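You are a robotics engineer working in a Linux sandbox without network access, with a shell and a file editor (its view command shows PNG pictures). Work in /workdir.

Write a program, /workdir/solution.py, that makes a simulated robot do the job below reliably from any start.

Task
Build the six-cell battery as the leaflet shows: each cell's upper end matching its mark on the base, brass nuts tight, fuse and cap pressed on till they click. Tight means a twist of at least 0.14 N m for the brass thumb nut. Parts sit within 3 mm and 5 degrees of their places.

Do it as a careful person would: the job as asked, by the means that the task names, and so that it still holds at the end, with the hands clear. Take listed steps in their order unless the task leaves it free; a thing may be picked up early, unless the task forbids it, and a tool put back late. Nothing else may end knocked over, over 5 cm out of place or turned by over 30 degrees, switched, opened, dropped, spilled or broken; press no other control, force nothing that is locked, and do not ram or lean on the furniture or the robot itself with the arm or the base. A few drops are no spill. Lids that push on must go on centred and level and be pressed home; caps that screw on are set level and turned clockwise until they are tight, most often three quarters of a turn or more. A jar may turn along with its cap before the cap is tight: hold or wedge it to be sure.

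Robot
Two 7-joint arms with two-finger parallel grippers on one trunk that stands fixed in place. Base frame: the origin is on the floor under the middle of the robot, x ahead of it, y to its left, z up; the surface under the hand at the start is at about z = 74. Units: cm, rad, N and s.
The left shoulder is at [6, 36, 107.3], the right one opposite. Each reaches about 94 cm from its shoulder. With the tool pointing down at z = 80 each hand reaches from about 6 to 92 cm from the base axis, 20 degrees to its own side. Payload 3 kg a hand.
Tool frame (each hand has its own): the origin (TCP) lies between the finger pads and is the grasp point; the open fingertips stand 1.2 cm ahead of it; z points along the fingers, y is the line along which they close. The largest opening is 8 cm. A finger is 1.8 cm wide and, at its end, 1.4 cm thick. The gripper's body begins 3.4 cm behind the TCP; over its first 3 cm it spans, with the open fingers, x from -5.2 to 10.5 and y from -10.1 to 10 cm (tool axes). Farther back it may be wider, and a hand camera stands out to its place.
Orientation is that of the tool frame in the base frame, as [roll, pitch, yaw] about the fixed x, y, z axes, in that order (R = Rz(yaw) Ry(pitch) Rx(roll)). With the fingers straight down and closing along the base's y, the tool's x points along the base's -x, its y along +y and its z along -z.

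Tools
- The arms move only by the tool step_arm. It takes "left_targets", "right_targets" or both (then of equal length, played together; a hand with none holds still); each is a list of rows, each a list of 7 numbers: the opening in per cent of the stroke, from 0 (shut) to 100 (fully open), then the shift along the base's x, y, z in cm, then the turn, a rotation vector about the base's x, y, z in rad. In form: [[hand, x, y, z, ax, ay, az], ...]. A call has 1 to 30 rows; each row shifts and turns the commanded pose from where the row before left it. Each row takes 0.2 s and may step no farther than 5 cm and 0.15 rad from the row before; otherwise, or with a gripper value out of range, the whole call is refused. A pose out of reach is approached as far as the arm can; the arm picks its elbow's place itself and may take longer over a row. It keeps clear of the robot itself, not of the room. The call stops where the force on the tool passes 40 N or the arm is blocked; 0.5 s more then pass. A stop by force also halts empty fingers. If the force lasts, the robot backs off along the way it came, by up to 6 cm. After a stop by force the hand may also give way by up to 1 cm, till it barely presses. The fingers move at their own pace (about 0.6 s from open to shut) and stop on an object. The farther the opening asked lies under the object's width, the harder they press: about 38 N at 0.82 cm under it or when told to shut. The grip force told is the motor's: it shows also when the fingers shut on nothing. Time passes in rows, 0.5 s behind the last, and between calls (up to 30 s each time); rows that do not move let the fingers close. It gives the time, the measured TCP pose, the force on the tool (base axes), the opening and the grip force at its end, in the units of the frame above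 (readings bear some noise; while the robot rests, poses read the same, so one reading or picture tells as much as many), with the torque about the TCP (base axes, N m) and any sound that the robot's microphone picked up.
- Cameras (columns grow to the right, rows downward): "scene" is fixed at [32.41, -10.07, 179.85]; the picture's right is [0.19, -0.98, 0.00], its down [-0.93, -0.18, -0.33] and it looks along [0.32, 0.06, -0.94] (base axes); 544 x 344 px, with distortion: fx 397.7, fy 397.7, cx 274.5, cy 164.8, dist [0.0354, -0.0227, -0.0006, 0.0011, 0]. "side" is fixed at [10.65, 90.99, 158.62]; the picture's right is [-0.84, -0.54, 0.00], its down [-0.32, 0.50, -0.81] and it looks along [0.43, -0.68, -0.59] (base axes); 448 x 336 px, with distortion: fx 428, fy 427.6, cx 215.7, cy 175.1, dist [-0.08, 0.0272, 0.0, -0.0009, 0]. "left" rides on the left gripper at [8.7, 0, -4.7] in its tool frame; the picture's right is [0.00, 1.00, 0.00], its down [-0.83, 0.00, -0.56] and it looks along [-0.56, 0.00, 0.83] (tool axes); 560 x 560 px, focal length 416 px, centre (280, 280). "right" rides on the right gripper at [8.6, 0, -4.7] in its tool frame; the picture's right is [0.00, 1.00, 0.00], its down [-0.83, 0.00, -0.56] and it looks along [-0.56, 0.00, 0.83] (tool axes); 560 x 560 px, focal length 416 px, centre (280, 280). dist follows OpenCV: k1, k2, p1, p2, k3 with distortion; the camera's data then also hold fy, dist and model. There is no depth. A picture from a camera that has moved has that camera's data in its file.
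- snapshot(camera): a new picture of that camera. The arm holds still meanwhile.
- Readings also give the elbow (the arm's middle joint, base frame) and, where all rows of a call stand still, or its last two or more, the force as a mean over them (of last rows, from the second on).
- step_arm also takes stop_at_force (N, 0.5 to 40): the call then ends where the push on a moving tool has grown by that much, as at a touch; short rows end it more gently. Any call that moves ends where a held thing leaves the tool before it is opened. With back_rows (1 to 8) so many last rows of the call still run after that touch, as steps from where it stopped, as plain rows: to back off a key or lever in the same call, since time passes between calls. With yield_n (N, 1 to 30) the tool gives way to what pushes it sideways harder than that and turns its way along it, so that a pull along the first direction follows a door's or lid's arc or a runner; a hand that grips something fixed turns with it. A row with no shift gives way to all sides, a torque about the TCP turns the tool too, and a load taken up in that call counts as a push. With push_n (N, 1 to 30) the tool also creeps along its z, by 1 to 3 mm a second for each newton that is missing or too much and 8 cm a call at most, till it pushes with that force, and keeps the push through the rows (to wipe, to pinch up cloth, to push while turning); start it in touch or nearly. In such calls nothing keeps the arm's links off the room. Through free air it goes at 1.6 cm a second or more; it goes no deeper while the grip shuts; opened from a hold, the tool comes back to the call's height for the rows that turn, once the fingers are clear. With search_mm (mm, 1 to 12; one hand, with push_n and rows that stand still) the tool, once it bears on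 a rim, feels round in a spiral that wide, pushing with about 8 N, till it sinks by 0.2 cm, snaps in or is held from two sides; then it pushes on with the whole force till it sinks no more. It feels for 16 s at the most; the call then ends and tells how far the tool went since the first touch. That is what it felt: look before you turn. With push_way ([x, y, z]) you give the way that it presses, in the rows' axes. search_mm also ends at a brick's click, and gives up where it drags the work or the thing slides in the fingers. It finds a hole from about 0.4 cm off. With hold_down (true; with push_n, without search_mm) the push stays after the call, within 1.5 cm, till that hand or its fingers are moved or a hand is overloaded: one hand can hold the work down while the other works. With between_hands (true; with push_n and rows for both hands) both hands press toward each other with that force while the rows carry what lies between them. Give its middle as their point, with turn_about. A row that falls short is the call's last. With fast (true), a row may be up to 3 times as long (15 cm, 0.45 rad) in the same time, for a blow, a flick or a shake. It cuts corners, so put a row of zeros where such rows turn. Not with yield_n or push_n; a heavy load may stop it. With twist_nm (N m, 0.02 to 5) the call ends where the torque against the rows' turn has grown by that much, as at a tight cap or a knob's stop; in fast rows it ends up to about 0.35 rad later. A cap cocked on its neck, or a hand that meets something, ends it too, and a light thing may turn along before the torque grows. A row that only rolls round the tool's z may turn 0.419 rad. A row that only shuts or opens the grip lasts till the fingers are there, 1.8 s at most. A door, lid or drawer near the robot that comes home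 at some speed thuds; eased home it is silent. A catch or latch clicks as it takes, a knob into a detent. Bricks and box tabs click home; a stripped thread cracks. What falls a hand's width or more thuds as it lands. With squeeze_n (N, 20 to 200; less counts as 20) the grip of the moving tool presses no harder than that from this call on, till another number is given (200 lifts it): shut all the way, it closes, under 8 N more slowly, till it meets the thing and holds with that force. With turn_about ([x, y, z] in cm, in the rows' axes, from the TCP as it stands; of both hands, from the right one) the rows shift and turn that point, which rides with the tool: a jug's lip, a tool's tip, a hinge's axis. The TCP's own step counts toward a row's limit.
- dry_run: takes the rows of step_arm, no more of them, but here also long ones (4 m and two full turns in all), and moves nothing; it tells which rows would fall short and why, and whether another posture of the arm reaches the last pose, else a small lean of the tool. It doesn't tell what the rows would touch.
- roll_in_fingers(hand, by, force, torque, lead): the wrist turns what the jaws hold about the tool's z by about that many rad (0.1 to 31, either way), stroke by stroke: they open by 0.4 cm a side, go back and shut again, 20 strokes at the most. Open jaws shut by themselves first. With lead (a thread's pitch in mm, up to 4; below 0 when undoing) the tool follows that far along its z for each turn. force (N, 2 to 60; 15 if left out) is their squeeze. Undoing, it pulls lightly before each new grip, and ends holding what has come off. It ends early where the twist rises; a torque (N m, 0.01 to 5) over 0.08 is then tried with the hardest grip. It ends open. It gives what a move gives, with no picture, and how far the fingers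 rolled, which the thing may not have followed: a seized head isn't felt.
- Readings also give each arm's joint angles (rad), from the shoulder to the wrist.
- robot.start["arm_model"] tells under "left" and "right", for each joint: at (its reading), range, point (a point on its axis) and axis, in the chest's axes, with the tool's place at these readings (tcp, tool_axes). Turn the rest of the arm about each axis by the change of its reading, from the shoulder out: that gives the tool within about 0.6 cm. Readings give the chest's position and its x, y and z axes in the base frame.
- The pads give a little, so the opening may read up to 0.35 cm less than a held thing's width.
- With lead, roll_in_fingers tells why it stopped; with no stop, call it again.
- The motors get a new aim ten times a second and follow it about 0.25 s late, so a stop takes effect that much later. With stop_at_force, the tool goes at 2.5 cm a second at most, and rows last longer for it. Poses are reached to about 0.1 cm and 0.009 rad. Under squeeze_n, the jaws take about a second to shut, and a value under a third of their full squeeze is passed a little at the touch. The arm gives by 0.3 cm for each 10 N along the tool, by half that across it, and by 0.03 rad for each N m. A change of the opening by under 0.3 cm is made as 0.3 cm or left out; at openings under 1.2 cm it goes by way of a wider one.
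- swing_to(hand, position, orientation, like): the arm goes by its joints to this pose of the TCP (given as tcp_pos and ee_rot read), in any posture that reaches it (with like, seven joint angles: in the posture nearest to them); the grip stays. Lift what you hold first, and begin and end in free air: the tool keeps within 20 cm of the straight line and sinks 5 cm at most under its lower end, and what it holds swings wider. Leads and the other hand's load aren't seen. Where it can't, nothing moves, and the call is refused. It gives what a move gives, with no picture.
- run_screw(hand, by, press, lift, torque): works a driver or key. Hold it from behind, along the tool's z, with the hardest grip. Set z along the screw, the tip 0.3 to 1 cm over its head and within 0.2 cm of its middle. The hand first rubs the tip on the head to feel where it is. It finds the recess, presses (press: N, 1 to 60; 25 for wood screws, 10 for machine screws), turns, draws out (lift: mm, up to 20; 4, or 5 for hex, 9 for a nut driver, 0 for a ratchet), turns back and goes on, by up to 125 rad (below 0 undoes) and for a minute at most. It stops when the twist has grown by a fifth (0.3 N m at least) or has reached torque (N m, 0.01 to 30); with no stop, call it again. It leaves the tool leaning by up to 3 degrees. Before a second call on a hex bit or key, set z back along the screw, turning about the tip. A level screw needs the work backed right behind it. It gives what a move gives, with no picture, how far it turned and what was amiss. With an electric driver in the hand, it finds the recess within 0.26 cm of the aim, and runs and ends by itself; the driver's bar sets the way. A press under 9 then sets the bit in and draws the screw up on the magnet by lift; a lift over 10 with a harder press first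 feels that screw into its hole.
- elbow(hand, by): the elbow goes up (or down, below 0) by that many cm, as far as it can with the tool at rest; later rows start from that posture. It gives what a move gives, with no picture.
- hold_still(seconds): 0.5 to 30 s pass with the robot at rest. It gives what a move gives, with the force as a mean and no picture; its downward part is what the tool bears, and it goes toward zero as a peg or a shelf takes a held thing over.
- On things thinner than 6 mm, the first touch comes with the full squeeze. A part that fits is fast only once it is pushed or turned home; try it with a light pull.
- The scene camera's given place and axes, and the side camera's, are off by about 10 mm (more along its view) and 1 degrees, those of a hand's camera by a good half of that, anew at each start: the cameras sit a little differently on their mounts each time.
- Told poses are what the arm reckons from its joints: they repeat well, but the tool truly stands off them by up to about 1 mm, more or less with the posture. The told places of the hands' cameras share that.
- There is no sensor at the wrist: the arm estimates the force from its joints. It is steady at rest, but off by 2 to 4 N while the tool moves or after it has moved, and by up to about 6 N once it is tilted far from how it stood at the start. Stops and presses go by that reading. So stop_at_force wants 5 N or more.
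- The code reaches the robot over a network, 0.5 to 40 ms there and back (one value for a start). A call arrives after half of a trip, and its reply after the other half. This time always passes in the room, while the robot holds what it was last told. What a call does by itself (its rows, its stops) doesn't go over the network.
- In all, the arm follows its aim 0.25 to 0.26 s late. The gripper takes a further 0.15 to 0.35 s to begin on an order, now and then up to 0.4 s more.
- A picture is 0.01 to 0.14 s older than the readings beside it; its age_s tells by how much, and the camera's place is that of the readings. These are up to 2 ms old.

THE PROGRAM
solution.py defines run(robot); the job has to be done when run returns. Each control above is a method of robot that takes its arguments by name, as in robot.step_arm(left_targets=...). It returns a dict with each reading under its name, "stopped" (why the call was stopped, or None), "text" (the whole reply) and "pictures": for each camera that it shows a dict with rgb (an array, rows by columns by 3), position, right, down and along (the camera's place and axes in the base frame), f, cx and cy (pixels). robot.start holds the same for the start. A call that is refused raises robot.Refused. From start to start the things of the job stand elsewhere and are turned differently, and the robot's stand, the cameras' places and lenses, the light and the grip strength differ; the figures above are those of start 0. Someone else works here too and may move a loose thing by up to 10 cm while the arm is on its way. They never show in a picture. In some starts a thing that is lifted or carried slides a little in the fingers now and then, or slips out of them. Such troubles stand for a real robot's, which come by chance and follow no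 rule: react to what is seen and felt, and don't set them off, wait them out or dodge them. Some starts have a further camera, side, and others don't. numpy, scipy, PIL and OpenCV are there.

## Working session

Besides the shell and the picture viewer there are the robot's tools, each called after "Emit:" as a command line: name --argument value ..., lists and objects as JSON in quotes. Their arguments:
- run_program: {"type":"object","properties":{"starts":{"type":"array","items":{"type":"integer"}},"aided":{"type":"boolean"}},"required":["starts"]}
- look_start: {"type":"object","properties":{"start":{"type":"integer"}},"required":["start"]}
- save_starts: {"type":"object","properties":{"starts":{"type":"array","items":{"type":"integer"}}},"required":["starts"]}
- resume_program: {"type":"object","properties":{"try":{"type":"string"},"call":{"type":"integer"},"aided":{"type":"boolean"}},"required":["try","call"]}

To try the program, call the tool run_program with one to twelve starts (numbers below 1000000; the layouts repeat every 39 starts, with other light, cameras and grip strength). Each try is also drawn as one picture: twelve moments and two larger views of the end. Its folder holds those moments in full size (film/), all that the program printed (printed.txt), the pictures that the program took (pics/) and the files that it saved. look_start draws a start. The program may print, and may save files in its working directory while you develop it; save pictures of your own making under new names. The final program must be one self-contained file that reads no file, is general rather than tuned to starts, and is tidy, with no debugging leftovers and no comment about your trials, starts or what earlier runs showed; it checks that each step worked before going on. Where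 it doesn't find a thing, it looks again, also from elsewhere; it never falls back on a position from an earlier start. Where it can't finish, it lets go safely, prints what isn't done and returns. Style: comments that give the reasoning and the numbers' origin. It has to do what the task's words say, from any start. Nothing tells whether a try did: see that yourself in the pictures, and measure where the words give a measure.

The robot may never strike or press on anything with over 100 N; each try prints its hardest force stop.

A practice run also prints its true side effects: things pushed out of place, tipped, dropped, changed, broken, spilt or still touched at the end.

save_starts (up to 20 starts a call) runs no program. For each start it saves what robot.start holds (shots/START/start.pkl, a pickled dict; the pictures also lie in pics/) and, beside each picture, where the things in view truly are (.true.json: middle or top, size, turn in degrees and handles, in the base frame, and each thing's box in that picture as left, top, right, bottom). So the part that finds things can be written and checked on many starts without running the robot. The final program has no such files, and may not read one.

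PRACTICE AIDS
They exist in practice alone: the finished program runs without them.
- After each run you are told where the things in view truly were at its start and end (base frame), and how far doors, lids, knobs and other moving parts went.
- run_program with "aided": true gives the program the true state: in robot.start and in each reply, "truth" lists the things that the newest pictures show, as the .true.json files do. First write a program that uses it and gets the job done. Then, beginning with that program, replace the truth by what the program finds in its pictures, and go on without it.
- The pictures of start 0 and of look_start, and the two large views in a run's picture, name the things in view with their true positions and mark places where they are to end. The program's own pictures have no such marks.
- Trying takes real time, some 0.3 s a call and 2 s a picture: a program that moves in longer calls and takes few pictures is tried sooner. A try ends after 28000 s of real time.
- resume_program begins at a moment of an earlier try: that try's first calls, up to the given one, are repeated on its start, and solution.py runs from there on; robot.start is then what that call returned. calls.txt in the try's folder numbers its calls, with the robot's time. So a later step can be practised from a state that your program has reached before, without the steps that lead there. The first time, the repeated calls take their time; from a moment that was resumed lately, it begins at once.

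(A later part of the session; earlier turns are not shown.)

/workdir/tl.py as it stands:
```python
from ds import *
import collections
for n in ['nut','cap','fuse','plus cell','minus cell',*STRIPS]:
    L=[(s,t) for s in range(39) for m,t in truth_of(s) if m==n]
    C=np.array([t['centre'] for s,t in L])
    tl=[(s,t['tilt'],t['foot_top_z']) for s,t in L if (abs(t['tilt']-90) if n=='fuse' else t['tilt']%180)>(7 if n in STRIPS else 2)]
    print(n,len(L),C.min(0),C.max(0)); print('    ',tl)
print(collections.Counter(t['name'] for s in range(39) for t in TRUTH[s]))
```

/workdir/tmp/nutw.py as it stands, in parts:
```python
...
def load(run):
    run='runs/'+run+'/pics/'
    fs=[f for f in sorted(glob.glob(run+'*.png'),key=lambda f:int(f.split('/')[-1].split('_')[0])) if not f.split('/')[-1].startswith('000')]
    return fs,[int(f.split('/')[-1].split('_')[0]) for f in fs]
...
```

```bash
cd /workdir && export PYTHONPATH=$PYTHONPATH:/workdir; python3 tmp/tl.py 064 2>&1 | tail -15; cat tmp/pre.py; ls runs/064_start289/pics | wc -l; ls runs/064_start289/film
```

```text
282 pictures 416 surveys 5 insertions 17 takes 21
283 pictures 356 surveys 4 insertions 15 takes 20
284 pictures 439 surveys 6 insertions 15 takes 19
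285 pictures 291 surveys 2 insertions 15 takes 16
286 pictures 435 surveys 7 insertions 15 takes 19
287 pictures 369 surveys 4 insertions 20 takes 16
288 pictures 265 surveys 1 insertions 15 takes 16
289 pictures 1205 surveys 44 insertions 7 takes 7
290 pictures 407 surveys 6 insertions 15 takes 20
320 pictures 413 surveys 5 insertions 16 takes 24
342 pictures 274 surveys 1 insertions 15 takes 18
350 pictures 325 surveys 3 insertions 17 takes 16
# the last pictures before each survey of final-build runs -> pics/a.png ; args: RUN:first_call ...
import sys,glob,json,cv2,numpy as np
rows=[]
for arg in sys.argv[1:]:
    name,first=arg.split(':'); run='/workdir/runs/'+name
    fs=[f for f in sorted(glob.glob(run+'/pics/*.png'),key=lambda f:int(f.split('/')[-1].split('_')[0])) if not f.split('/')[-1].startswith('000')]
    ns=[int(f.split('/')[-1].split('_')[0]) for f in fs]; z=np.array([json.load(open(f[:-3]+'json'))['position'][2] for f in fs])
    for k in range(3,len(fs)-12):
        if ns[k]>int(first) and z[k-1]<108 and (z[k:k+12]>108).all():
            print(name,ns[k-3:k+1],z[k-3:k].round(1))
            for d in (-3,-2,-1):
                im=cv2.resize(cv2.imread(fs[k+d]),(265,265),interpolation=cv2.INTER_AREA); cv2.putText(im,f'{name[-3:]} {ns[k+d]}',(3,14),0,0.5,(0,255,255),1); rows.append(im)
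rows=rows[:36]; rows+=[rows[0]*0]*(-len(rows)%6)
cv2.imwrite('/workdir/pics/a.png',np.vstack([np.hstack(rows[k:k+6]) for k in range(0,len(rows),6)]))
2418
00_0s.png
01_46s.png
02_141s.png
03_306s.png
04_486s.png
05_763s.png
06_1048s.png
07_1303s.png
08_1617s.png
09_2222s.png
10_2736s.png
11_3224s.png
```

View /workdir/runs/064_start289/film.png

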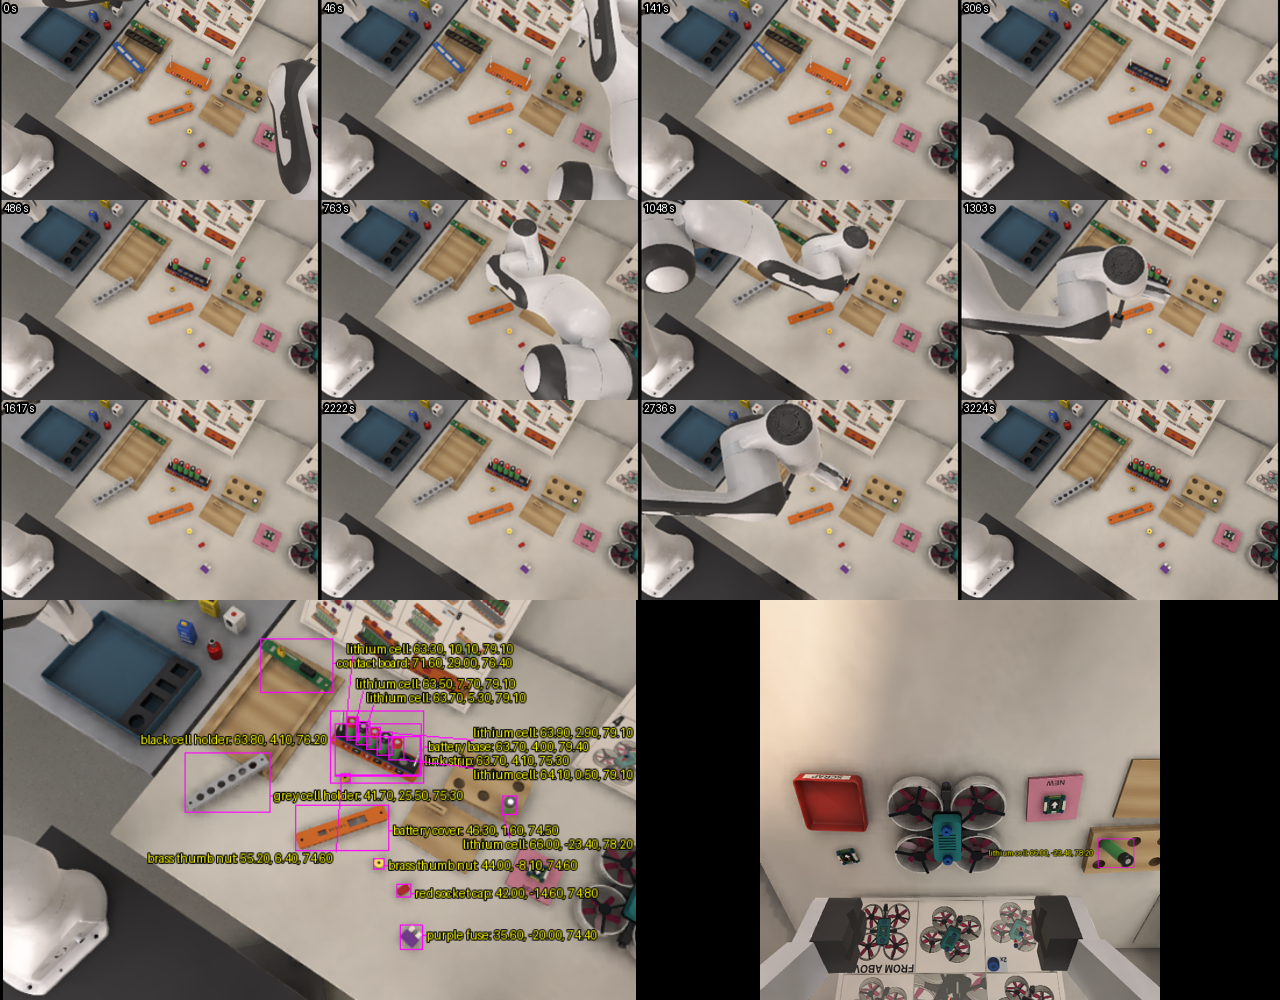

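```bash
cd /workdir && cat src/d_find.py src/c_parts.py
```

```text
# ---------------------------------------------------------------------------
# Finding the parts
# ---------------------------------------------------------------------------

# Maps of the bench: rows run along x, columns along y.
MAP_CORNER, MAP_STEP, MAP_SIZE = np.array([24.0, -63.0]), 0.3, (290, 440)
MAP_XY = MAP_CORNER + MAP_STEP * np.moveaxis(np.indices(MAP_SIZE), 0, -1)
# Parts lie on the table, on 0.6 cm boards, or (strips) on the tray's 1.4 cm rails.
SHELVES = (0, 0.6, 1.4)


def on_plane(view, image, corner, down, rows):
    """A view's image as it would lie on a plane: rows along down, columns along y."""
    camera = np.array([[view.f, 0, view.centre[0]], [0, view.f, view.centre[1]], [0, 0, 1]])
    plane = np.column_stack([MAP_STEP * EY, MAP_STEP * down, corner - view.pose[:3, 3]])
    return cv2.warpPerspective(image, camera @ view.pose[:3, :3].T @ plane, (MAP_SIZE[1], rows),
                               flags=cv2.INTER_LINEAR | cv2.WARP_INVERSE_MAP)


def past_hand(view):
    """An image that is 1 where the view looks past the fingers and what they hold."""
    pixels = np.stack(np.meshgrid(*[np.linspace(3, n - 4, 70) for n in view.size]), -1)
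    free = view.sees(view.pose[:3, 3] + 30 * view.ray(pixels)).astype(np.float32)
    return cv2.resize(cv2.erode(free, np.ones((3, 3))), tuple(view.size))


def paint_maps(views, paint, heights):
    """For each height over the table, the share of the views that see the paint at each place."""
    sums = np.zeros((len(heights), *MAP_SIZE, 2), np.float32)
    for view in views:
        free = past_hand(view)
        image = np.dstack([likeness(view.rgb / view.camera.white, paint) * free, free])
        sums += [on_plane(view, image, np.r_[MAP_CORNER, TABLE + height], EX, MAP_SIZE[0]) for height in heights]
    return sums[..., 0] / np.maximum(sums[..., 1], 2)


def proposals(kind, views, count, lie=np.eye(4), paint=None):
    """The poses, likeliest first, where the part's sign fills its patch and ends round it."""
    sign = 0 if toppled(lie) else kind.sign
    points = apply(lie, kind.faces[sign][:, :3])
    length, width, height = np.ptp(points, axis=0)
    shelves = SHELVES[:3 if kind.long else 2]
    # The sides show the same paint, so the patch is fullest a little under the top.
    images = paint_maps(views, paint or kind.shape[sign].paint, np.add(shelves, points[:, 2].max() - 0.3 * height))
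    half = int(length / 2 / MAP_STEP) + 5
    x, y = np.mgrid[-half:half + 1, -half:half + 1] * MAP_STEP
    best, found = np.zeros(MAP_SIZE, np.float32), np.zeros((*MAP_SIZE, 2))
    for yaw in np.arange(0, np.pi, 1.3 / length) if kind.alike or toppled(lie) else [0]:
        along, across = x * np.cos(yaw) + y * np.sin(yaw), y * np.cos(yaw) - x * np.sin(yaw)
        outside = np.maximum(np.abs(along) - length / 2, np.abs(across) - width / 2)
        patch, ring = outside < 0, (outside > 0.4) & (outside < 1.2)
        kernel = patch / patch.sum() - ring / ring.sum()
        if kind is GREY:
            # Furniture may be the same grey, but has no row of holes.
            holes = np.hypot(along[..., None] - CELL_X, across[..., None]).min(-1) < 0.7
            kernel += 0.7 * (patch / patch.sum() - holes / holes.sum())
        for shelf, image in zip(shelves, images):
            score = cv2.filter2D(image, -1, kernel)
            found[score > best] = shelf, yaw
            best = np.maximum(best, score)
    floor = max(0.08, 0.3 * best.max())
    while count and best.max() > floor:
        peak = np.unravel_index(best.argmax(), MAP_SIZE)
        shelf, yaw = found[peak]
        yield level((*MAP_XY[peak], TABLE + shelf), yaw) @ pose(-apply(lie, kind.middle) * (1, 1, 0)) @ lie, best[peak]
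        cv2.circle(best, (int(peak[1]), int(peak[0])), int((1.3 + length / 4) / MAP_STEP), 0, -1)
        count -= 1


def painted_share(kind, views, where, hidden_by=()):
    """How much of the part's surface shows its own paint, if the part is there."""
    shares = [np.zeros(1)]
    solids = [prism.solid(where, -0.04) for prism in kind.shape]
    for k, faces in enumerate(kind.faces):
        faces = faces[::len(kind.surface) // 400 + 1]
        points, normals = apply(where, faces[:, :3]), faces[:, 3:] @ where[:3, :3].T
        for view in views:
            seen = points[np.sum(unit(view.pose[:3, 3] - points) * normals, axis=1) > 0.3]
            seen = seen[view.sees(seen, [*solids[:k], *solids[k + 1:], *hidden_by])]
            if len(seen):
                colours, paint = view.colours(view.project(seen)[None]), kind.shape[k].paint
                # Warm light cancels the grey's blue tinge; but the table is neutral too, so that counts less.
                neutral = 0.7 * likeness(colours, 'neutral') if paint == 'grey' else 0
                shares.append(np.maximum(likeness(colours, paint), neutral)[0])
    return float(np.concatenate(shares).mean())


# Scores of confirm: bare table gets under 0.15, a part that is plainly in view over 0.6.
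PRESENT, PLAIN = 0.22, 0.6


def confirm(kind, views, guess, spread, reaches, hidden_by=(), frame=None, shape=None):
    """Fit a part that is known to be near the guess: its pose, and a score from 0 to 1.

    From close by, glare may cover a whole face, so the paint only makes half of the score."""
    where, share = fit(shape or kind.shape, views, guess, spread, reaches, hidden_by, frame)
    return where, share * (1 + painted_share(kind, views, where, hidden_by)) / 2


def best_views(kind, views, where, hidden_by=(), count=5):
    """The views that show a part largest and whole."""
    points = apply(where, kind.surface[::len(kind.surface) // 30])
    merit = [view.sees(points, hidden_by).mean() ** 2 / distance(view.pose[:3, 3], where[:3, 3]) for view in views]
    return [views[k] for k in np.argsort(merit)[::-1][:count] if merit[k] > 0.2 * max(merit)]


def starting_poses(kind, guess):
    """Where to start a fit: flat, as guessed, a shelf higher or lower, turned, or leaning on some edge."""
    flat = kind.flat(guess)
    guesses = [guess] if tilt_of(kind.rest_frame(guess)) < 0.02 else [guess, flat][::1 if kind.long else -1]
    guesses += [shifted(flat, EZ * z) for z in (-0.6, 0.6) if kind.rest_frame(flat)[2, 3] + z > TABLE - 0.4]
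    if kind in (LINK, BLACK, GREY, BOARD, COVER):
        guesses += [kind.turned(flat, EX * roll) for roll in (0.3, -0.3, 0.6, -0.6)]
    if kind in CELLS and toppled(guess):
        guesses += [flat @ pose(EZ * z) for z in (-0.8, 0.8)]
    if kind in (CAP, FUSE) or kind is NUT and toppled(guess):
        guesses += [kind.turned(flat, EZ * yaw) for yaw in (0.8, -0.8, 1.6)]
    if kind in SMALL:
        guesses += [kind.turned(flat, turn(EZ * bearing) @ EX * 0.5) for bearing in np.arange(6) * np.pi / 3]
    return guesses


def match(kind, views, guess, reach, hidden_by=(), thorough=True):
    """The part's pose within reach cm of a guess, and a score from 0 to 1 for edges and paint.

    Edges that run side by side are easily taken for each other, so a flat part stays flat and a
    strip keeps its roll while the search is wide. A thorough search starts from several guesses."""
    views = best_views(kind, views, guess, hidden_by)
    best = guess, 0.0
    if not views:
        return best
    sideways = abs(guess[2, 2]) < 0.7
    spin = 0.3 if kind.alike or sideways else 0.001
    tip = 0.1 if kind in KIT and (kind not in CELLS or sideways) else 0.003
    for start in starting_poses(kind, guess)[:None if thorough else 1]:
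        roll = 2 * tip if kind in SMALL and tilt_of(kind.rest_frame(start)) > 0.05 else 1e-4
        rough = fit(kind.shape, views, start, [reach] * 3 + [roll, 2 * tip if kind.long else roll, spin],
                    reach * np.array([1, 0.6, 0.35]), hidden_by, kind.rest_frame(start))[0]
        for flip in (0, np.pi)[:1 + (kind.alike == 1 or sideways)]:
            where = kind.turned(rough, flip * EZ)
            where, share = fit(kind.shape, views, where, [0.2, 0.2, 0.2, tip, tip, spin], (0.15, 0.07), hidden_by,
                               kind.rest_frame(where))
            # Lying flat is by far the commonest, so a lean has to earn its place.
            lean = min(tilt_of(kind.rest_frame(where)) * (0.6 if kind in SMALL else 0.2), 0.15)
            score = share * painted_share(kind, views, where, hidden_by) * (1 - lean)
            if kind in (NUT, CAP):
                # Their hollow undersides add edges that have to be found, and are the proof of a lie.
                from_under = [unit(where[:3, 3] - view.pose[:3, 3]) @ where[:3, 2] > 0.25 for view in views]
                score *= 1 + 0.12 * np.mean(from_under)
            best = max(best, (where, score), key=lambda result: result[1])
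        if best[1] > 2 * kind.floor and not sideways:
            break
    return best


def likeliest_lie(kind, views, where, hidden_by, *found):
    """The pose of a part that from afar looks much the same on any of its sides; found are matches so far."""
    frame = kind.rest_frame(kind.flat(where))
    frame[:2, 3] = apply(where, kind.middle)[:2]
    found += tuple(match(kind, views, frame @ pose(-apply(lie, kind.middle) * (1, 1, 0)) @ lie, 0.4, hidden_by)
                   for lie in kind.lies())
    log('LIES', [(round(tilt_of(w) / DEG), round(s, 2)) for w, s in found])  #DBG

    def merit(where, score):
        # With its foot hidden, a wrong lie fits as well as the right one, but sunk into the table.
        sunk = distance(kind.over_table(where)[:3, 3], where[:3, 3])
        return score * (1 - 0.05 * toppled(where)) * (1 - np.clip(sunk - 0.1, 0, 0.5))

    return max(found, key=lambda result: merit(*result))[0]


def right_way_up(kind, views, where, hidden_by):
    """The pose of a strip with a plain underside, turned over if its upper face says so."""
    points, normals = (np.vstack(column) for column in zip(*TOP_MARKS[kind]))
    upright = where[2, 2] > 0
    sides = [apply(where, np.insert(points + way * normals, 2, kind.shape[0].high * upright, axis=1))
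             for way in (-0.14, 0.14)]
    changes = []
    for view in views:
        within, beyond = (np.log(view.colours(view.project(side)[None])[0] + 0.05) for side in sides)
        changes += list(np.abs(within - beyond).max(1)[view.sees(sides[0], hidden_by) & view.sees(sides[1], hidden_by)])
    log('FACE', kind.name, upright, len(changes) / len(points), np.mean(np.array(changes) > 0.15))  #DBG
    # The colour changes by 15 per cent across more than half of the marks' outline, and nowhere on a plain face.
    if len(changes) > 0.3 * len(points) and (np.mean(np.array(changes) > 0.15) > 0.2) != upright:
        return kind.turned(where, np.pi * EX)
    return where


def shelf_under(views, frame, hidden_by):
    """The height of the table or of a wooden board, whichever a small part's rest frame stands on.

    Its measured height may be off by half of the step between them, so the colour round it has a say."""
    def doubt(height, paint):
        ring = np.insert(circle(4.5, frame[:2, 3])[0], 2, height, axis=1)
        alike = np.concatenate([likeness(view.colours(view.project(ring)[None]), paint)[0][view.sees(ring, hidden_by)]
                                for view in views])
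        log('SHELF', round(frame[2, 3], 2), paint, round(alike.sum() / max(len(alike), 1), 2))  #DBG
        return abs(frame[2, 3] - height) - 0.35 * alike.sum() / max(len(alike), 1), height

    return min(doubt(TABLE, 'table'), doubt(TABLE + SHELVES[1], 'wood'))[1]


def hiding(parts, place):
    """The solids of the tall parts that may stand between a camera and a place."""
    return [solid for part in parts
            if part.points[:, 2].max() > TABLE + 5 and 1.5 < distance(part.middle[:2], place[:2]) < 18
            for solid in part.solids()]


def search(kind, views, count, known, last_seen=(), **how):
    """Up to count parts of a kind that are not among the known ones. how goes to proposals."""
    if count < 1:
        return []
    guesses = []
    for guess, contrast in [*[(where, 1.0) for where in last_seen], *proposals(kind, views, count + 8, **how)]:
        middle = apply(guess, kind.middle)
        if all(part.gap(middle) > 1.1 for part in known):
            hidden_by = hiding(known, middle)
            share = painted_share(kind, best_views(kind, views, guess, hidden_by), guess, hidden_by)
            if share > 0.15:
                guesses.append((share * contrast, guess, hidden_by))
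    guesses = sorted(guesses, key=lambda guess: -guess[0])[:count + 2]
    found = []
    for thorough in (False, True)['lie' in how:]:
        for k, (_, guess, hidden_by) in enumerate(guesses):
            clear = [j for j, (_, score) in enumerate(found) if score > 2 * kind.floor]
            if len(clear) < count and k not in clear:
                found[k:k + 1] = [match(kind, views, guess, 1.0 if kind.long else 0.5, hidden_by, thorough)]
    parts = []
    for where, score in sorted(found, key=lambda result: -result[1]):
        part = Part(kind, kind.over_table(where))
        part.score = score  #DBG
        if score > kind.floor and all(other.gap(part.middle) > 1.1 for other in parts):
            parts.append(part)
    return parts[:count]
# ---------------------------------------------------------------------------
# The kit, as measured in close-up pictures. In each part's frame z is up from its
# underside, and x runs along the battery.
# ---------------------------------------------------------------------------

# The table top's height, as the task tells it.
TABLE = 74.0


class Kind:
    """A kind of part: its prisms, the main body first.

    alike: how many turns about its z look the same (0 if it is round).
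    sign: the prism that gives it away from above.
    floor: the least score that counts as a find; a clear view scores twice that."""

    def __init__(self, name, shape, alike, sign=0, floor=0.36):
        self.name, self.shape, self.alike, self.sign, self.floor = name, shape, alike, sign, floor
        self.faces = [prism.faces(0.25) for prism in shape]
        self.surface = np.vstack(self.faces)[:, :3]
        self.middle = np.r_[shape[0].corners.mean(0), (shape[0].low + shape[0].high) / 2]
        self.corners = self.surface[ConvexHull(self.surface).vertices]
        self.long = np.ptp(self.surface[:, 0]) > 10

    def lie(self, where):
        """The part's pose in the frame of the side that it rests on: its own frame if it is upright.

        Otherwise a strip still runs along x; any other part's top points along x, or down."""
        up = where[2, :3]
        if not toppled(where):
            return np.eye(4)
        if self.long:
            return self.resting(turn(np.round(np.arctan2(up[1], up[2]) / np.pi * 2) * np.pi / 2 * EX))
        side = unit(up * (1, 1, 0))
        if self.alike:
            side = np.sign(side) * np.eye(3)[np.abs(side).argmax()]
        return self.resting(turn(np.pi * EX) if up[2] < -0.7 else np.array([EZ, np.cross(side, EZ), side]))

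    def resting(self, axes):
        """The pose with these axes that stands on the origin, with its middle over it."""
        return pose(-np.r_[axes[:2] @ self.middle, (self.corners @ axes[2]).min()], axes)

    def rest_frame(self, where):
        return where @ inverse(self.lie(where))

    def flat(self, where, height=None):
        """The nearest pose that rests flat on a side: at a height, or with the middle where it is."""
        lie = self.lie(where)
        frame = level(apply(where, self.middle), yaw_of(self.rest_frame(where))) @ pose(-apply(lie, self.middle))
        return (frame if height is None else at_height(frame, height)) @ lie

    def over_table(self, where):
        return shifted(where, max(TABLE - apply(where, self.corners)[:, 2].min(), 0) * EZ)

    def lies(self):
        """The ways to rest: upright, on a side, upside down. The fuse and the black holder have two like faces."""
        if self is BOARD:
            # On its side, it leans on its fuse block.
            return [self.resting(turn(roll * DEG * EX)) for roll in (0, 115, -115, 180)]
        turns = [0 * EX, *[np.pi / 2 * EY] * (not self.long), *[np.pi / 2 * EX] * bool(self.alike),
                 *[np.pi * EX] * (self not in (FUSE, BLACK))]
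        return [self.lie(pose(axes=turn(rotvec))) for rotvec in turns]

    def turned(self, where, rotvec):
        """The pose turned about the part's middle, in the axes of its rest frame."""
        return where @ pose(self.middle, turn(rotvec @ self.lie(where)[:3, :3])) @ pose(-self.middle)


def toppled(where):
    return where[2, 2] < 0.7


POST_X, POST_TOP, NUT_SEAT = 8.2, 10.8, 10.0
CELL_X = np.arange(6) * 2.4 - 6
MARK_Y = -2.0
SOCKET_X, FUSE_X = -4.0, 3.2
POST_HOLES = [circle(0.56, (x, 0)) for x in (-POST_X, POST_X)]
POCKETS = [circle(2.17, (x, 0)) for x in CELL_X]
PADS = [outline(3.8, 1.2, 0.45, (x, 0)) for x in (-4.8, 0, 4.8)]
WINDOWS = [outline(1.72, 0.95, 0, (SOCKET_X, 0)), outline(3.76, 1.52, 0, (FUSE_X, 0))]
POSTS = [rod('metal', 0.5, 1.0, POST_TOP - 0.1, (x, 0)) for x in (-POST_X, POST_X)]


def cell(name, bottom, top):
    return Kind(name, [rod('green', 2.1, 1.1, 5.9), rod(bottom, 2.1, 0.08, 1.1), rod(top, 2.1, 5.9, 6.9),
                       rod(top, 1.9, 6.95, 7.0, rims=[circle(0.96)])], 0, sign=2, floor=0.24)


BASE = Kind('base', [Prism('orange', 19.2, 5.2, 0.2, 1.0, 0.6,
                           rims=[outline(1.8, 0.9, 0, (x, MARK_Y)) for x in CELL_X]), *POSTS], 1)
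LINK = Kind('link strip', [Prism('blue', 18, 2.8, 0, 0.6, 0.3, rims=POST_HOLES + PADS, under=POST_HOLES)], 2)
BLACK = Kind('black holder', [Prism('black', 18, 2.8, 0, 1.2, 0.3, rims=POST_HOLES + POCKETS,
                                    under=POST_HOLES + POCKETS)], 2)
GREY = Kind('grey holder', [Prism('grey', 18, 2.8, 0, 1.2, 0.3, under=POST_HOLES + POCKETS,
                                  rims=POST_HOLES + [circle(1.58, (x, 0)) for x in CELL_X])], 2)
BOARD = Kind('contact board', [
    Prism('green', 18, 2.8, 0, 0.2, 0.3, under=POST_HOLES,
          rims=POST_HOLES + [outline(0.84, 1.4, 0, (x, 0)) for x in (-6.4, 6.4)]),
    Prism('brass', 1.6, 0.84, 0.2, 2.0, 0.05, (SOCKET_X, 0), spacing=0.15),
    Prism('black', 3.6, 1.4, 0.2, 1.7, 0.1, (FUSE_X, 0))], 1, floor=0.3)
COVER = Kind('cover', [Prism('orange', 18.4, 3.2, 0, 1.0, 0.5, rims=POST_HOLES + WINDOWS,
                             under=POST_HOLES + WINDOWS)], 1)
# All that tells these two from their plain undersides: the link strip's pads, the cover's line of print.
TOP_MARKS = {LINK: PADS, COVER: [outline(3.4, 0.3, 0, (-0.9, 0), spacing=0.08)]}
# Cells are named for the end that is up: red is plus, black is minus.
PLUS, MINUS = cell('plus cell', 'black', 'red'), cell('minus cell', 'red', 'black')
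NUT = Kind('nut', [rod('brass', 1.98, 0.38, 1.12, spacing=0.15),
                   rod('brass', 1.3, 0, 0.38, spacing=0.15, under=[circle(0.61)]),
                   rod('brass', 1.88, 1.14, 1.2, rims=[circle(0.61)], spacing=0.1)], 0)
CAP = Kind('cap', [Prism('red', 2.15, 1.35, 0.03, 1.56, 0.17, spacing=0.12, under=[outline(1.7, 0.92, spacing=0.12)])],
           2, floor=0.42)
# The fuse is described lying flat, with its blades along +y; FUSE_UP stands it on its body's foot.
FUSE = Kind('fuse', [Prism('purple', 2.85, 1.95, 0.03, 0.87, 0.05, (0, -0.6), spacing=0.15),
                     *[Prism('metal', 0.8, 1.2, 0.39, 0.51, 0, (x, 1.0), spacing=0.15) for x in (-0.8, 0.8)]], 1)
FUSE_UP = pose(axes=turn(-np.pi / 2 * EX)) @ pose((0, -0.4, -0.45))
CELLS, SMALL = (PLUS, MINUS), (NUT, CAP, FUSE)
# Tall parts come first: knowing them tells which views of the others are hidden.
KIT = (*CELLS, LINK, BLACK, GREY, BOARD, COVER, *SMALL)


class Part:
    def __init__(self, kind, where):
        self.kind, self.pose = kind, where
        # Whether it has been measured from close by, and found to lie flat.
        self.inspected, self.square = False, False

    @property
    def middle(self):
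        return apply(self.pose, self.kind.middle)

    @property
    def points(self):
        return apply(self.pose, self.kind.surface)

    def solids(self, margin=0.1):
        shape = [rod(None, 2.1, 0, 7)] if self.kind in CELLS else self.kind.shape
        return [prism.solid(self.pose, margin) for prism in shape]

    def gap(self, points):
        """The least distance from this part's surface to any of the points."""
        return np.min(cKDTree(self.points).query(points)[0])
```

```bash
cd /workdir && cat build.py; sed -n 27,78p src/_dbg.py; cat src/z_run.py; python3 - <<'EOF'
import glob,json,numpy as np
run='/workdir/runs/064_start289'
fs=[f for f in sorted(glob.glob(run+'/pics/*.png'),key=lambda f:int(f.split('/')[-1].split('_')[0]))]
for f in fs:
    j=json.load(open(f[:-3]+'json')); p=np.array(j['position'])
    if p[2]<100 and np.hypot(p[0]-66.5,p[1]+23.8)<14: print(f.split('/')[-1],p.round(1),end='; ')
EOF
```

```text
import sys,glob
# python3 build.py [experiment.py] [--final]
final='--final' in sys.argv
args=[a for a in sys.argv[1:] if not a.startswith('--')]
parts=[open(f).read() for f in sorted(glob.glob('/workdir/src/[a-y]_*.py'))]
tail="".join(open(a).read() for a in args) if args else open('/workdir/src/z_run.py').read()
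if not final: parts.insert(1,open('/workdir/src/_dbg.py').read())
s=''.join(p.rstrip('\n')+'\n\n\n' for p in parts)+tail
opt=dict(a[2:].split('=') for a in sys.argv[1:] if a.startswith('--') and '=' in a)
if 'resume' in opt:
    r,n=opt['resume'].split(':'); r=sorted(glob.glob(f'/workdir/runs/{r}*'))[0]; s=s.replace('RESUME = None',f'RESUME = ({r!r}, {n})'); print(r,n)
if '--quick' in sys.argv: s=s.replace('QUICK = False','QUICK = True')
if 'limit' in opt: s=s.replace('LIMIT = 1500','LIMIT = '+opt['limit'])
if final: s=''.join(l for l in s.splitlines(True) if not l.rstrip().endswith('#DBG'))
open('/workdir/solution.py','w').write(s)
compile(s,'solution.py','exec'); print(len(s.splitlines()),'lines')
class Counting:
    def __init__(self, robot, first=0):
        self._robot, self.calls, self.Refused, self.start = robot, first, robot.Refused, robot.start
        globals()["_T0"] = _time.time()
    def __getattr__(self, name):
        def call(**k):
            self.calls += 1
            if _time.time() - _T0 > LIMIT and not getattr(Counting, 'over', 0):
                Counting.over = 1
                raise Failure('out of real time')
            r = getattr(self._robot, name)(**k)
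            if name == 'dry_run' and 'every row' not in r['text']: log('    DRY', r['text'][:200].replace('\n', ' '))
            return r
        return call
LIMIT = 1500
def _pack(p):
    return p and (BUILT.index(p.kind) if p.kind in BUILT else p.kind.name, {k: v for k, v in p.__dict__.items() if k != 'kind'})
def _unpack(t):
    if not t: return None
    p = Part(BUILT[t[0]] if isinstance(t[0], int) else [k for k in KIT if k.name == t[0]][0], None)
    p.__dict__.update(t[1])
    return p
def checkpoint(job):
    b, n = job.bench, job.rig.robot.calls
    if b.room is None: return
    log('STATE', n, job.done)
    _pickle.dump(dict(job={k: v for k, v in job.__dict__.items() if k not in ('rig', 'arms', 'bench')}, heard=job.rig.heard[-2000:],
        battery=_pack(b.battery), loose=[_pack(p) for p in b.loose], blocked=b.blocked, decoys=[_pack(p) for p in b.decoys], room=f'bench{job.surveys}.pkl',
        arms=[dict(opening=a.opening, camera=a.camera.__dict__, load=_pack(a.load), held=a.held, bias=a.bias, equations=a.equations, aim=a.aim) for a in job.arms]), open(f'state{n}.pkl', 'wb'))
def prepare(robot):
    robot = Counting(robot, RESUME[1] if RESUME else 0)
    if RESUME:
        l, r = robot.snapshot(camera='left'), robot.snapshot(camera='right')
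        robot.start = {**robot.hold_still(seconds=0.5), 'pictures': {**l['pictures'], **r['pictures']}}
    return robot
def restore(job):
    if not RESUME: return
    folder, n = RESUME
    s = _pickle.load(open(f'{folder}/state{n}.pkl', 'rb')); b = job.bench
    job.__dict__.update(s['job']); job.rig.heard = s['heard']
    b.battery, b.loose, b.blocked = _unpack(s['battery']), [_unpack(t) for t in s['loose']], s['blocked']
    b.decoys = [_unpack(t) for t in s.get("decoys", [])]
    b.room = Room.__new__(Room); b.room.__dict__ = _pickle.load(open(f"{folder}/{s['room']}", 'rb'))['room']
    b.room.__dict__.setdefault('pairs', 0)
    for a, t in zip(job.arms, s['arms']):
        a.opening, a.load, a.held = t["opening"], _unpack(t["load"]), t["held"]
        a.bias, a.equations = t.get('bias', a.bias), t.get('equations', a.equations)
        a.aim = a.pose if t["aim"] is None or distance(t["aim"][:3, 3], a.pose[:3, 3]) > 0.3 else t["aim"]; a.camera.__dict__.update(t['camera'])
        if a.load and a.load.kind in BUILT: a.load = b.battery
    report(job)
    return job
RESUME = None
def run(robot):
    robot = prepare(robot)  #DBG
    job = Job(robot)
    restore(job)  #DBG
    try:
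        job.build()
        print('The battery is built.')
    except (Failure, robot.Refused) as failure:
        left = [step.kind.name for step in STEPS[job.done:]] + ['tightening the nuts'] * (not job.tight)
        print(f'Stopped because {failure}. Not done: {", ".join(left)}.')
    job.withdraw()
    truth(job, 'all')  #DBG
311_right.png [ 58.6 -24.2  94.8]; 313_right.png [ 65.7 -28.2  94.8]; 318_right.png [ 66.  -33.4  94.8]; 320_right.png [ 59.  -29.4  94.8]; 326_right.png [ 62.4 -31.4  88.9]; 393_right.png [ 58.7 -24.   94.8]; 395_right.png [ 65.6 -28.1  94.8]; 400_right.png [ 70.6 -22.6  94.8]; 402_right.png [ 63.6 -18.6  94.9]; 407_right.png [ 59.  -29.2  94.8]; 409_right.png [ 66.1 -33.2  94.8]; 415_right.png [ 62.5 -31.2  88.8]; 481_right.png [ 58.9 -29.4  94.7]; 483_right.png [ 65.9 -33.4  94.7]; 489_right.png [ 62.5 -31.4  88.8]; 613_right.png [ 58.7 -24.   94.9]; 615_right.png [ 65.6 -27.9  94.9]; 620_right.png [ 62.2 -26.   89.1]; 624_right.png [ 62.1 -26.1  89.6]; 685_right.png [ 63.6 -18.7  94.7]; 687_right.png [ 70.6 -22.6  94.8]; 691_right.png [ 67.1 -20.6  88.8]; 695_right.png [ 67.1 -20.7  89.3]; 718_right.png [ 71.1 -16.9  94.1]; 720_right.png [ 77.6 -21.   94.1]; 724_right.png [ 74.6 -18.9  88.2]; 728_right.png [ 74.6 -18.8  88.7]; 858_right.png [ 57.7 -28.5  94.6]; 860_right.png [ 64.6 -32.3  94.7]; 1086_right.png [ 57.5 -28.5  94.5]; 1088_right.png [ 64.5 -32.3  94.6]; 1539_right.png [ 57.7 -28.4  94.6]; 1541_right.png [ 64.6 -32.3  94.7]; 1766_right.png [ 57.7 -28.5  94.8]; 1768_right.png [ 64.6 -32.3  94.8]; 1992_right.png [ 57.7 -28.5  94.8]; 1994_right.png [ 64.6 -32.3  94.8]; 2219_right.png [ 57.6 -28.4  94.5]; 2221_right.png [ 64.5 -32.4  94.6]; 2668_right.png [ 57.7 -28.3  94.7]; 2670_right.png [ 64.8 -32.4  94.7]; 2894_right.png [ 57.7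 -28.4  94.8]; 2896_right.png [ 64.6 -32.4  94.8]; 
```

```bash
cd /workdir && python3 - <<'EOF'
import cv2,numpy as np
run='/workdir/runs/064_start289/pics/'
ims=[]
for n in (311,313,326,407,409,415,481,483,489,858,860,1086):
    im=cv2.resize(cv2.imread(f'{run}{n}_right.png'),(400,400),interpolation=cv2.INTER_AREA); cv2.putText(im,str(n),(3,16),0,0.6,(0,255,255),2); ims.append(im)
cv2.imwrite('pics/a.png',np.vstack([np.hstack(ims[k:k+3]) for k in range(0,12,3)]))
EOF
cat src/b_vision.py | sed -n 1,336p
```

```text
# ---------------------------------------------------------------------------
# Pictures and colours
# ---------------------------------------------------------------------------

# Each paint: hue (degrees, middle and half width), range of saturation and range of
# brightness, all after dividing by the table top's colour as the same camera sees it.
PAINTS = {
    'orange': ((23, 8), (0.58, 1.1), (0.25, 9)),
    'red': ((0, 11), (0.48, 1.1), (0.15, 9)),
    'brass': ((41, 12), (0.52, 1.1), (0.20, 9)),
    'green': ((133, 27), (0.28, 1.1), (0.12, 9)),
    'blue': ((220, 12), (0.42, 1.1), (0.18, 9)),
    'purple': ((272, 18), (0.28, 1.1), (0.18, 9)),
    'wood': ((37, 11), (0.22, 0.60), (0.20, 9)),
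    'black': (None, (-1, 0.40), (-1, 0.42)),
    'grey': ((220, 40), (0.05, 0.22), (0.50, 9)),
    'neutral': (None, (-1, 0.045), (0.50, 9)),
    'metal': (None, (-1, 0.25), (0.30, 9)),
    'table': (None, (-1, 0.12), (0.62, 1.4)),
}


def ramp(value, low, high, soft):
    """1 well inside low..high, 0 well outside, one half on the limits."""
    return np.clip(np.minimum(value - low, high - value) / soft + 0.5, 0, 1)


def likeness(colours, paint):
    """How much balanced colours (an array of rows x columns x 3) look like a paint."""
    hue, saturation, value = np.moveaxis(cv2.cvtColor(colours, cv2.COLOR_RGB2HSV), -1, 0)
    hues, saturations, values = PAINTS[paint]
    result = ramp(saturation, *saturations, 0.06) * ramp(value, *values, 0.1)
    if hues:
        result *= ramp((hue - hues[0] + 180) % 360 - 180, -hues[1], hues[1], 5)
    return result


# A hand camera's usual told pose in its tool's frame, from the readings.
CAMERA = pose((8.572, 0, -4.748), turn(-0.5975 * EY) @ turn(np.pi / 2 * EZ))


def table_colour(images):
    """The commonest bright colour: the table top, which fills most of any view from above."""
    pixels = np.log(np.concatenate([rgb[::8, ::8].reshape(-1, 3) for rgb in images]) + 1.0)
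    bright = pixels[pixels.mean(1) > np.percentile(pixels.mean(1), 40)]
    colour = np.median(bright, axis=0)
    for _ in range(4):
        colour = np.median(bright[np.ptp(bright - colour, axis=1) < 0.15], axis=0)
    return np.exp(colour).astype(np.float32)


class Camera:
    """What is learnt about a hand camera: its told pose on the tool, the error of that, its idea of white."""

    def __init__(self):
        self.seat, self.mount = CAMERA, np.eye(4)
        self.white = np.full(3, 160, np.float32)
        self.calibrated = False


class View:
    """A hand camera's picture, its told pose, and its pose after the mount's correction."""

    def __init__(self, picture, camera, solids=()):
        axes = np.column_stack([picture[k] for k in ('right', 'down', 'along')])
        self.told = pose(picture['position'], Rotation.from_matrix(axes).as_matrix())
        self.camera = camera
        self.f = picture['f']
        # The told centre counts from the picture's corner, arrays from the first pixel's middle.
        self.centre = np.array([picture['cx'], picture['cy']]) - 0.5
        self.rgb = picture['rgb']
        self.size = np.array(self.rgb.shape[1::-1])
        self.solids = list(solids)

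    @property
    def tool(self):
        return self.told @ inverse(self.camera.seat)

    @property
    def pose(self):
        return self.told @ self.camera.mount

    def project(self, points):
        local = apply(inverse(self.pose), points)
        return self.centre + self.f * local[..., :2] / np.maximum(local[..., 2:], 1e-3)

    def ray(self, pixels):
        xy = (np.asarray(pixels, float) - self.centre) / self.f
        return unit(np.concatenate([xy, np.ones_like(xy[..., :1])], -1) @ self.pose[:3, :3].T)

    def inside(self, pixels, margin=2):
        return np.all((pixels > margin) & (pixels < self.size - 1 - margin), axis=-1)

    def colours(self, pixels):
        """Balanced colours at an array (rows x columns x 2) of pixel places."""
        return cv2.remap(self.rgb, pixels.astype(np.float32), None, cv2.INTER_LINEAR,
                         borderMode=cv2.BORDER_REPLICATE) / self.camera.white

    def sees(self, points, solids=()):
        """Which points lie in the picture with no finger, nor any of solids, in front."""
        free = self.inside(self.project(points))
        for solid in [*self.solids, *solids]:
            free &= ~blocks(solid, points, self.pose[:3, 3])
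        return free


# ---------------------------------------------------------------------------
# Shapes: every part is a few upright prisms, with rims (holes, prints) on top or underneath
# ---------------------------------------------------------------------------

def outline(length, width, radius=0.0, at=(0, 0), spacing=0.25):
    """Points round a rectangle with rounded corners, and the outward normals there."""
    points, normals = [], []
    half = np.array([length, width]) / 2 - radius
    for k, corner in enumerate([(1, 1), (-1, 1), (-1, -1), (1, -1)]):
        count = max(int(radius * np.pi / 2 / spacing), 3) if radius else 0
        for angle in (k + (np.arange(count) + 0.5) / max(count, 1)) * np.pi / 2:
            normal = np.array([np.cos(angle), np.sin(angle)])
            points.append(half * corner + radius * normal)
            normals.append(normal)
        normal = np.round([-np.sin(k * np.pi / 2), np.cos(k * np.pi / 2)])
        along = np.array([-normal[1], normal[0]])
        span = 2 * half[k % 2]
        count = max(int(span / spacing), 2) if span > 1e-6 else 0
        for s in (np.arange(count) + 0.5) / max(count, 1) * span:
            points.append(half * corner + radius * normal + s * along)
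            normals.append(normal)
    return np.array(points) + at, np.array(normals)


def circle(diameter, at=(0, 0)):
    return outline(diameter, diameter, diameter / 2, at, spacing=min(0.2, diameter / 6))


class Prism:
    def __init__(self, paint, length, width, low, high, radius=0.0, at=(0, 0), rims=(),
                 spacing=0.25, under=()):
        self.paint, self.low, self.high, self.radius = paint, low, high, radius
        self.rims, self.under = rims, under
        self.points, self.normals = outline(length, width, radius, at, spacing)
        self.spacing = spacing
        self.corners = at + np.array([(1, 1), (-1, 1), (-1, -1), (1, -1)]) * (
            np.array([length, width]) / 2 - radius)
        # For hiding what is behind it, eight sides are near enough to any outline.
        sides = np.array([(np.cos(a), np.sin(a), 0) for a in np.arange(8) * np.pi / 4])
        self.planes = np.vstack([sides, EZ, -EZ])
        self.offsets = np.r_[(self.corners @ sides[:, :2].T).max(0) + radius, high, -low]

    def moved(self, x, z):
        other = copy.copy(self)
        other.low, other.high = self.low + z, self.high + z
        other.points, other.corners = self.points + (x, 0), self.corners + (x, 0)
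        other.rims, other.under = [(points + (x, 0), normals) for points, normals in self.rims], ()
        other.offsets = self.offsets + self.planes @ (x, 0, z)
        return other

    def unpainted(self):
        """A copy whose edges are not looked for, but which still hides what is behind it."""
        other = copy.copy(self)
        other.paint = None
        return other

    def faces(self, spacing):
        """Rows of (point, outward normal) all over the prism, but not within any rim."""
        def within(xy, points, normals, margin):
            return np.all(xy @ normals.T < np.sum(points * normals, axis=1) + margin, axis=1)

        def spread(low, high):
            count = int((high - low) / spacing) + 1
            return low + (np.arange(count) + 0.5) / count * (high - low)

        grid = np.array(list(itertools.product(*map(spread, self.points.min(0), self.points.max(0)))))
        rows = []
        for z, up, rims in ((self.high, 1, self.rims), (self.low, -1, self.under)):
            xy = grid[within(grid, self.points, self.normals, -0.05)]
            for rim in rims:
                xy = xy[~within(xy, *rim, 0.1)]
            rows.append(np.c_[xy, np.tile([z, 0, 0, up], (len(xy), 1))])
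        side = np.c_[self.points, self.normals][::max(int(spacing / self.spacing), 1)]
        rows += [np.insert(side, (2, 4), (z, 0), axis=1) for z in spread(self.low, self.high)]
        return np.vstack(rows)

    def solid(self, where, margin=0.0):
        planes = self.planes @ where[:3, :3].T
        return planes, self.offsets + planes @ where[:3, 3] + margin

    def edges(self, eye):
        """Rows of (point, tangent, way into the painted face, 1 if on the silhouette)."""
        rows = []

        def add(xy, z, normals, inward, outer):
            n = np.c_[normals, np.zeros(len(xy))]
            rows.append(np.c_[xy, np.full(len(xy), z), np.cross(EZ, n), inward(n),
                              np.broadcast_to(outer, len(xy))])

        facing = np.sum(self.normals * (eye[:2] - self.points), axis=1) > 0
        for z, out, rims in ((self.high, 1, self.rims), (self.low, -1, self.under)):
            if (eye[2] - z) * out > 0:
                add(self.points, z, self.normals, lambda n: -n, ~facing)
                for points, normals in rims:
                    add(points, z, normals, lambda n: n, 0)
            else:
                add(self.points[facing], z, self.normals[facing], lambda n: 0 * n - out * EZ, 1)
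        # The two upright lines where the sides turn away from the eye.
        way = self.corners - eye[:2]
        reach = np.linalg.norm(way, axis=1)
        heights = np.arange(self.low + 0.15, self.high - 0.1, 0.25)
        if reach.min() > self.radius + 0.3 and len(heights) > 2 and facing.any():
            ahead = np.arctan2(*way.mean(0)[::-1])
            bearing = wrap(np.arctan2(way[:, 1], way[:, 0]) - ahead)
            for side in (1, -1):
                grazing = side * bearing + np.arcsin(self.radius / reach)
                k = grazing.argmax()
                angle = ahead + side * (grazing[k] + np.pi / 2)
                normal = np.array([np.cos(angle), np.sin(angle), 0])
                foot = self.corners[k] + self.radius * normal[:2]
                rows.append(np.array([[*foot, z, *EZ, *-normal, 1] for z in heights]))
        return np.vstack(rows)


def rod(paint, diameter, low, high, at=(0, 0), rims=(), spacing=0.2, under=()):
    return Prism(paint, diameter, diameter, low, high, diameter / 2, at, rims, spacing, under)


def blocks(solid, points, eye):
    """Which of the sight lines from points to the eye pass through a convex solid."""
    planes, offsets = solid
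    room = offsets - points @ planes.T
    rate = (eye - points) @ planes.T
    when = room / np.where(np.abs(rate) < 1e-9, 1e-9, rate)
    enter = np.where(rate < -1e-9, when, 0).max(-1)
    leave = np.where(rate >= -1e-9, when, 1).min(-1)
    return np.maximum(enter, 0) < np.minimum(leave, 1)


# ---------------------------------------------------------------------------
# Fitting a shape's edges to pictures
# ---------------------------------------------------------------------------

def find_edges(view, shape, where, reach, hidden_by=()):
    """Search reach cm to both sides of each visible edge point for the edge in the picture.

    Returns rows of (point in the shape's frame, pixel found, normal in the picture,
    weight, offset from the expected pixel)."""
    eye = apply(inverse(where), view.pose[:3, 3])
    own = [prism.solid(where, -0.04) for prism in shape]
    found = [np.zeros((0, 9))]
    for k, prism in enumerate(shape):
        if prism.paint is None:
            continue
        edges = prism.edges(eye)
        edges = edges[view.sees(apply(where, edges[:, :3]), [*own[:k], *own[k + 1:], *hidden_by])]
        if not len(edges):
            continue
        pixel, ahead, inner = (view.project(apply(where, edges[:, :3] + 0.01 * step))
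                               for step in (0, edges[:, 3:6], edges[:, 6:9]))
        tangent = unit(ahead - pixel)
        normal = np.c_[tangent[:, 1], -tangent[:, 0]]
        normal *= -np.sign(np.sum(normal * (inner - pixel), axis=1, keepdims=True))
        scale = view.f / np.linalg.norm(edges[:, :3] - eye, axis=1).mean()
        span = max(reach * scale, 2.0)
        # Half-pixel steps along the normal; three lines side by side lessen the grain.
        steps = np.arange(-int(2 * span) - 6, int(2 * span) + 7) / 2
        lines = (pixel[:, None, None] + normal[:, None, None] * steps[:, None, None]
                 + tangent[:, None, None] * np.array([-1, 0, 1])[:, None])
        profile = view.colours(lines.reshape(len(pixel), -1, 2))
        profile = profile.reshape(len(pixel), -1, 3, 3).mean(2)
        painted = cv2.blur(likeness(profile, prism.paint), (3, 1))
        # The square root lets an edge between two dark colours count as well.
        soft = cv2.GaussianBlur(np.sqrt(profile + 0.02), (5, 1), 1.0)
        slope = np.linalg.norm(soft[:, 7:-5] - soft[:, 5:-7], axis=2)
        within, beyond = painted[:, 2:-10], painted[:, 10:-2]
        score = (np.sqrt(slope) * (0.1 + within) * (1 - 0.8 * beyond * edges[:, 9:])
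                 * np.exp(-0.5 * (steps[6:-6] / span) ** 2))
        peak = (slope[:, 1:-1] >= slope[:, :-2]) & (slope[:, 1:-1] >= slope[:, 2:])
        best = (score[:, 1:-1] * peak).argmax(1) + 1
        row = np.arange(len(best))
        before, top, after = (slope[row, best + i] for i in (-1, 0, 1))
        offset = steps[6 + best] + np.clip(
            0.25 * (after - before) / np.maximum(2 * top - before - after, 1e-6), -0.5, 0.5)
        # Sheen can wash the paint out, so a sharp edge counts for something without it.
        weight = (np.clip((top - 0.012) / 0.06, 0, 1) * (0.3 + 0.7 * within[row, best])
                  * peak[row, best - 1])
        pixel = pixel + normal * offset[:, None]
        found.append(np.c_[edges[:, :3], pixel, normal, weight * view.inside(pixel), offset])
    return np.vstack(found)


def edge_equations(view, where, found):
    """Misses in pixels, and their derivatives by a nudge of the shape and of the camera."""
    to_camera = inverse(view.pose) @ where
    local = apply(to_camera, found[:, :3])
    flat = local[:, :2] / local[:, 2:]
    normal = found[:, 5:7]
    miss = np.sum((view.centre + view.f * flat - found[:, 3:5]) * normal, axis=1)
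    by_point = view.f / local[:, 2:] * np.c_[normal, -np.sum(normal * flat, axis=1)]
    in_shape = by_point @ to_camera[:3, :3]
    return (miss, np.c_[in_shape, np.cross(found[:, :3], in_shape)],
            -np.c_[by_point, np.cross(local, by_point)])


def fit(shape, views, guess, spread, reaches, hidden_by=(), frame=None, with_mount=False):
    """The pose at which the shape's edges lie on the views' edges, and the share that do.

    spread tells how far the guess may be off along and about the axes of frame (or its own).
    with_mount also corrects the camera's mount, which all the views share."""
    where, camera = guess, views[0].camera
    seen_from = np.eye(4) if frame is None else inverse(frame) @ guess
    carry = np.eye(12)
    carry[:3, :3] = carry[3:6, 3:6] = seen_from[:3, :3]
    carry[:3, 3:6] = np.cross(seen_from[:3, 3], seen_from[:3, :3].T).T
    free = 12 if with_mount else 6
    # The mount is told to be off by some 6 mm, more along its view, and 0.6 degrees.
    prior = ((carry.T / np.r_[spread, 0.6, 0.6, 1.0, [0.012] * 3] ** 2) @ carry)[:free, :free]
    for reach in reaches:
        found = [find_edges(view, shape, where, reach, hidden_by) for view in views]
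        for _ in range(4):
            parts = [edge_equations(view, where, f) for view, f in zip(views, found)]
            miss, by_shape, by_camera = (np.concatenate(p) for p in zip(*parts))
            weight = np.concatenate(found)[:, 7]
            if weight.sum() < 5:
                return guess, 0.0
            # Cauchy weights, as wide as the better half of the misses.
            width = max(np.median(np.abs(miss[weight > 0.5 * weight.max()])) * 1.5, 0.4)
            weight = weight / (width ** 2 + miss ** 2) / 4
            slopes = np.c_[by_shape, by_camera][:, :free]
            off = np.r_[difference(guess, where), difference(np.eye(4), camera.mount)][:free]
            step = -np.linalg.solve((slopes.T * weight) @ slopes + prior, slopes.T @ (weight * miss) + prior @ off)
            where = nudged(where, step[:6])
            if with_mount:
                camera.mount = nudged(camera.mount, step[6:])
    # An edge counts within a pixel, or from close by within the 0.4 mm that the shapes are good to.
    near = np.abs(miss) < np.maximum(0.04 * np.linalg.norm(by_shape[:, :3], axis=1), 1.0)
    return where, float(np.mean(near & (np.concatenate(found)[:, 7] > 0.25)))
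```

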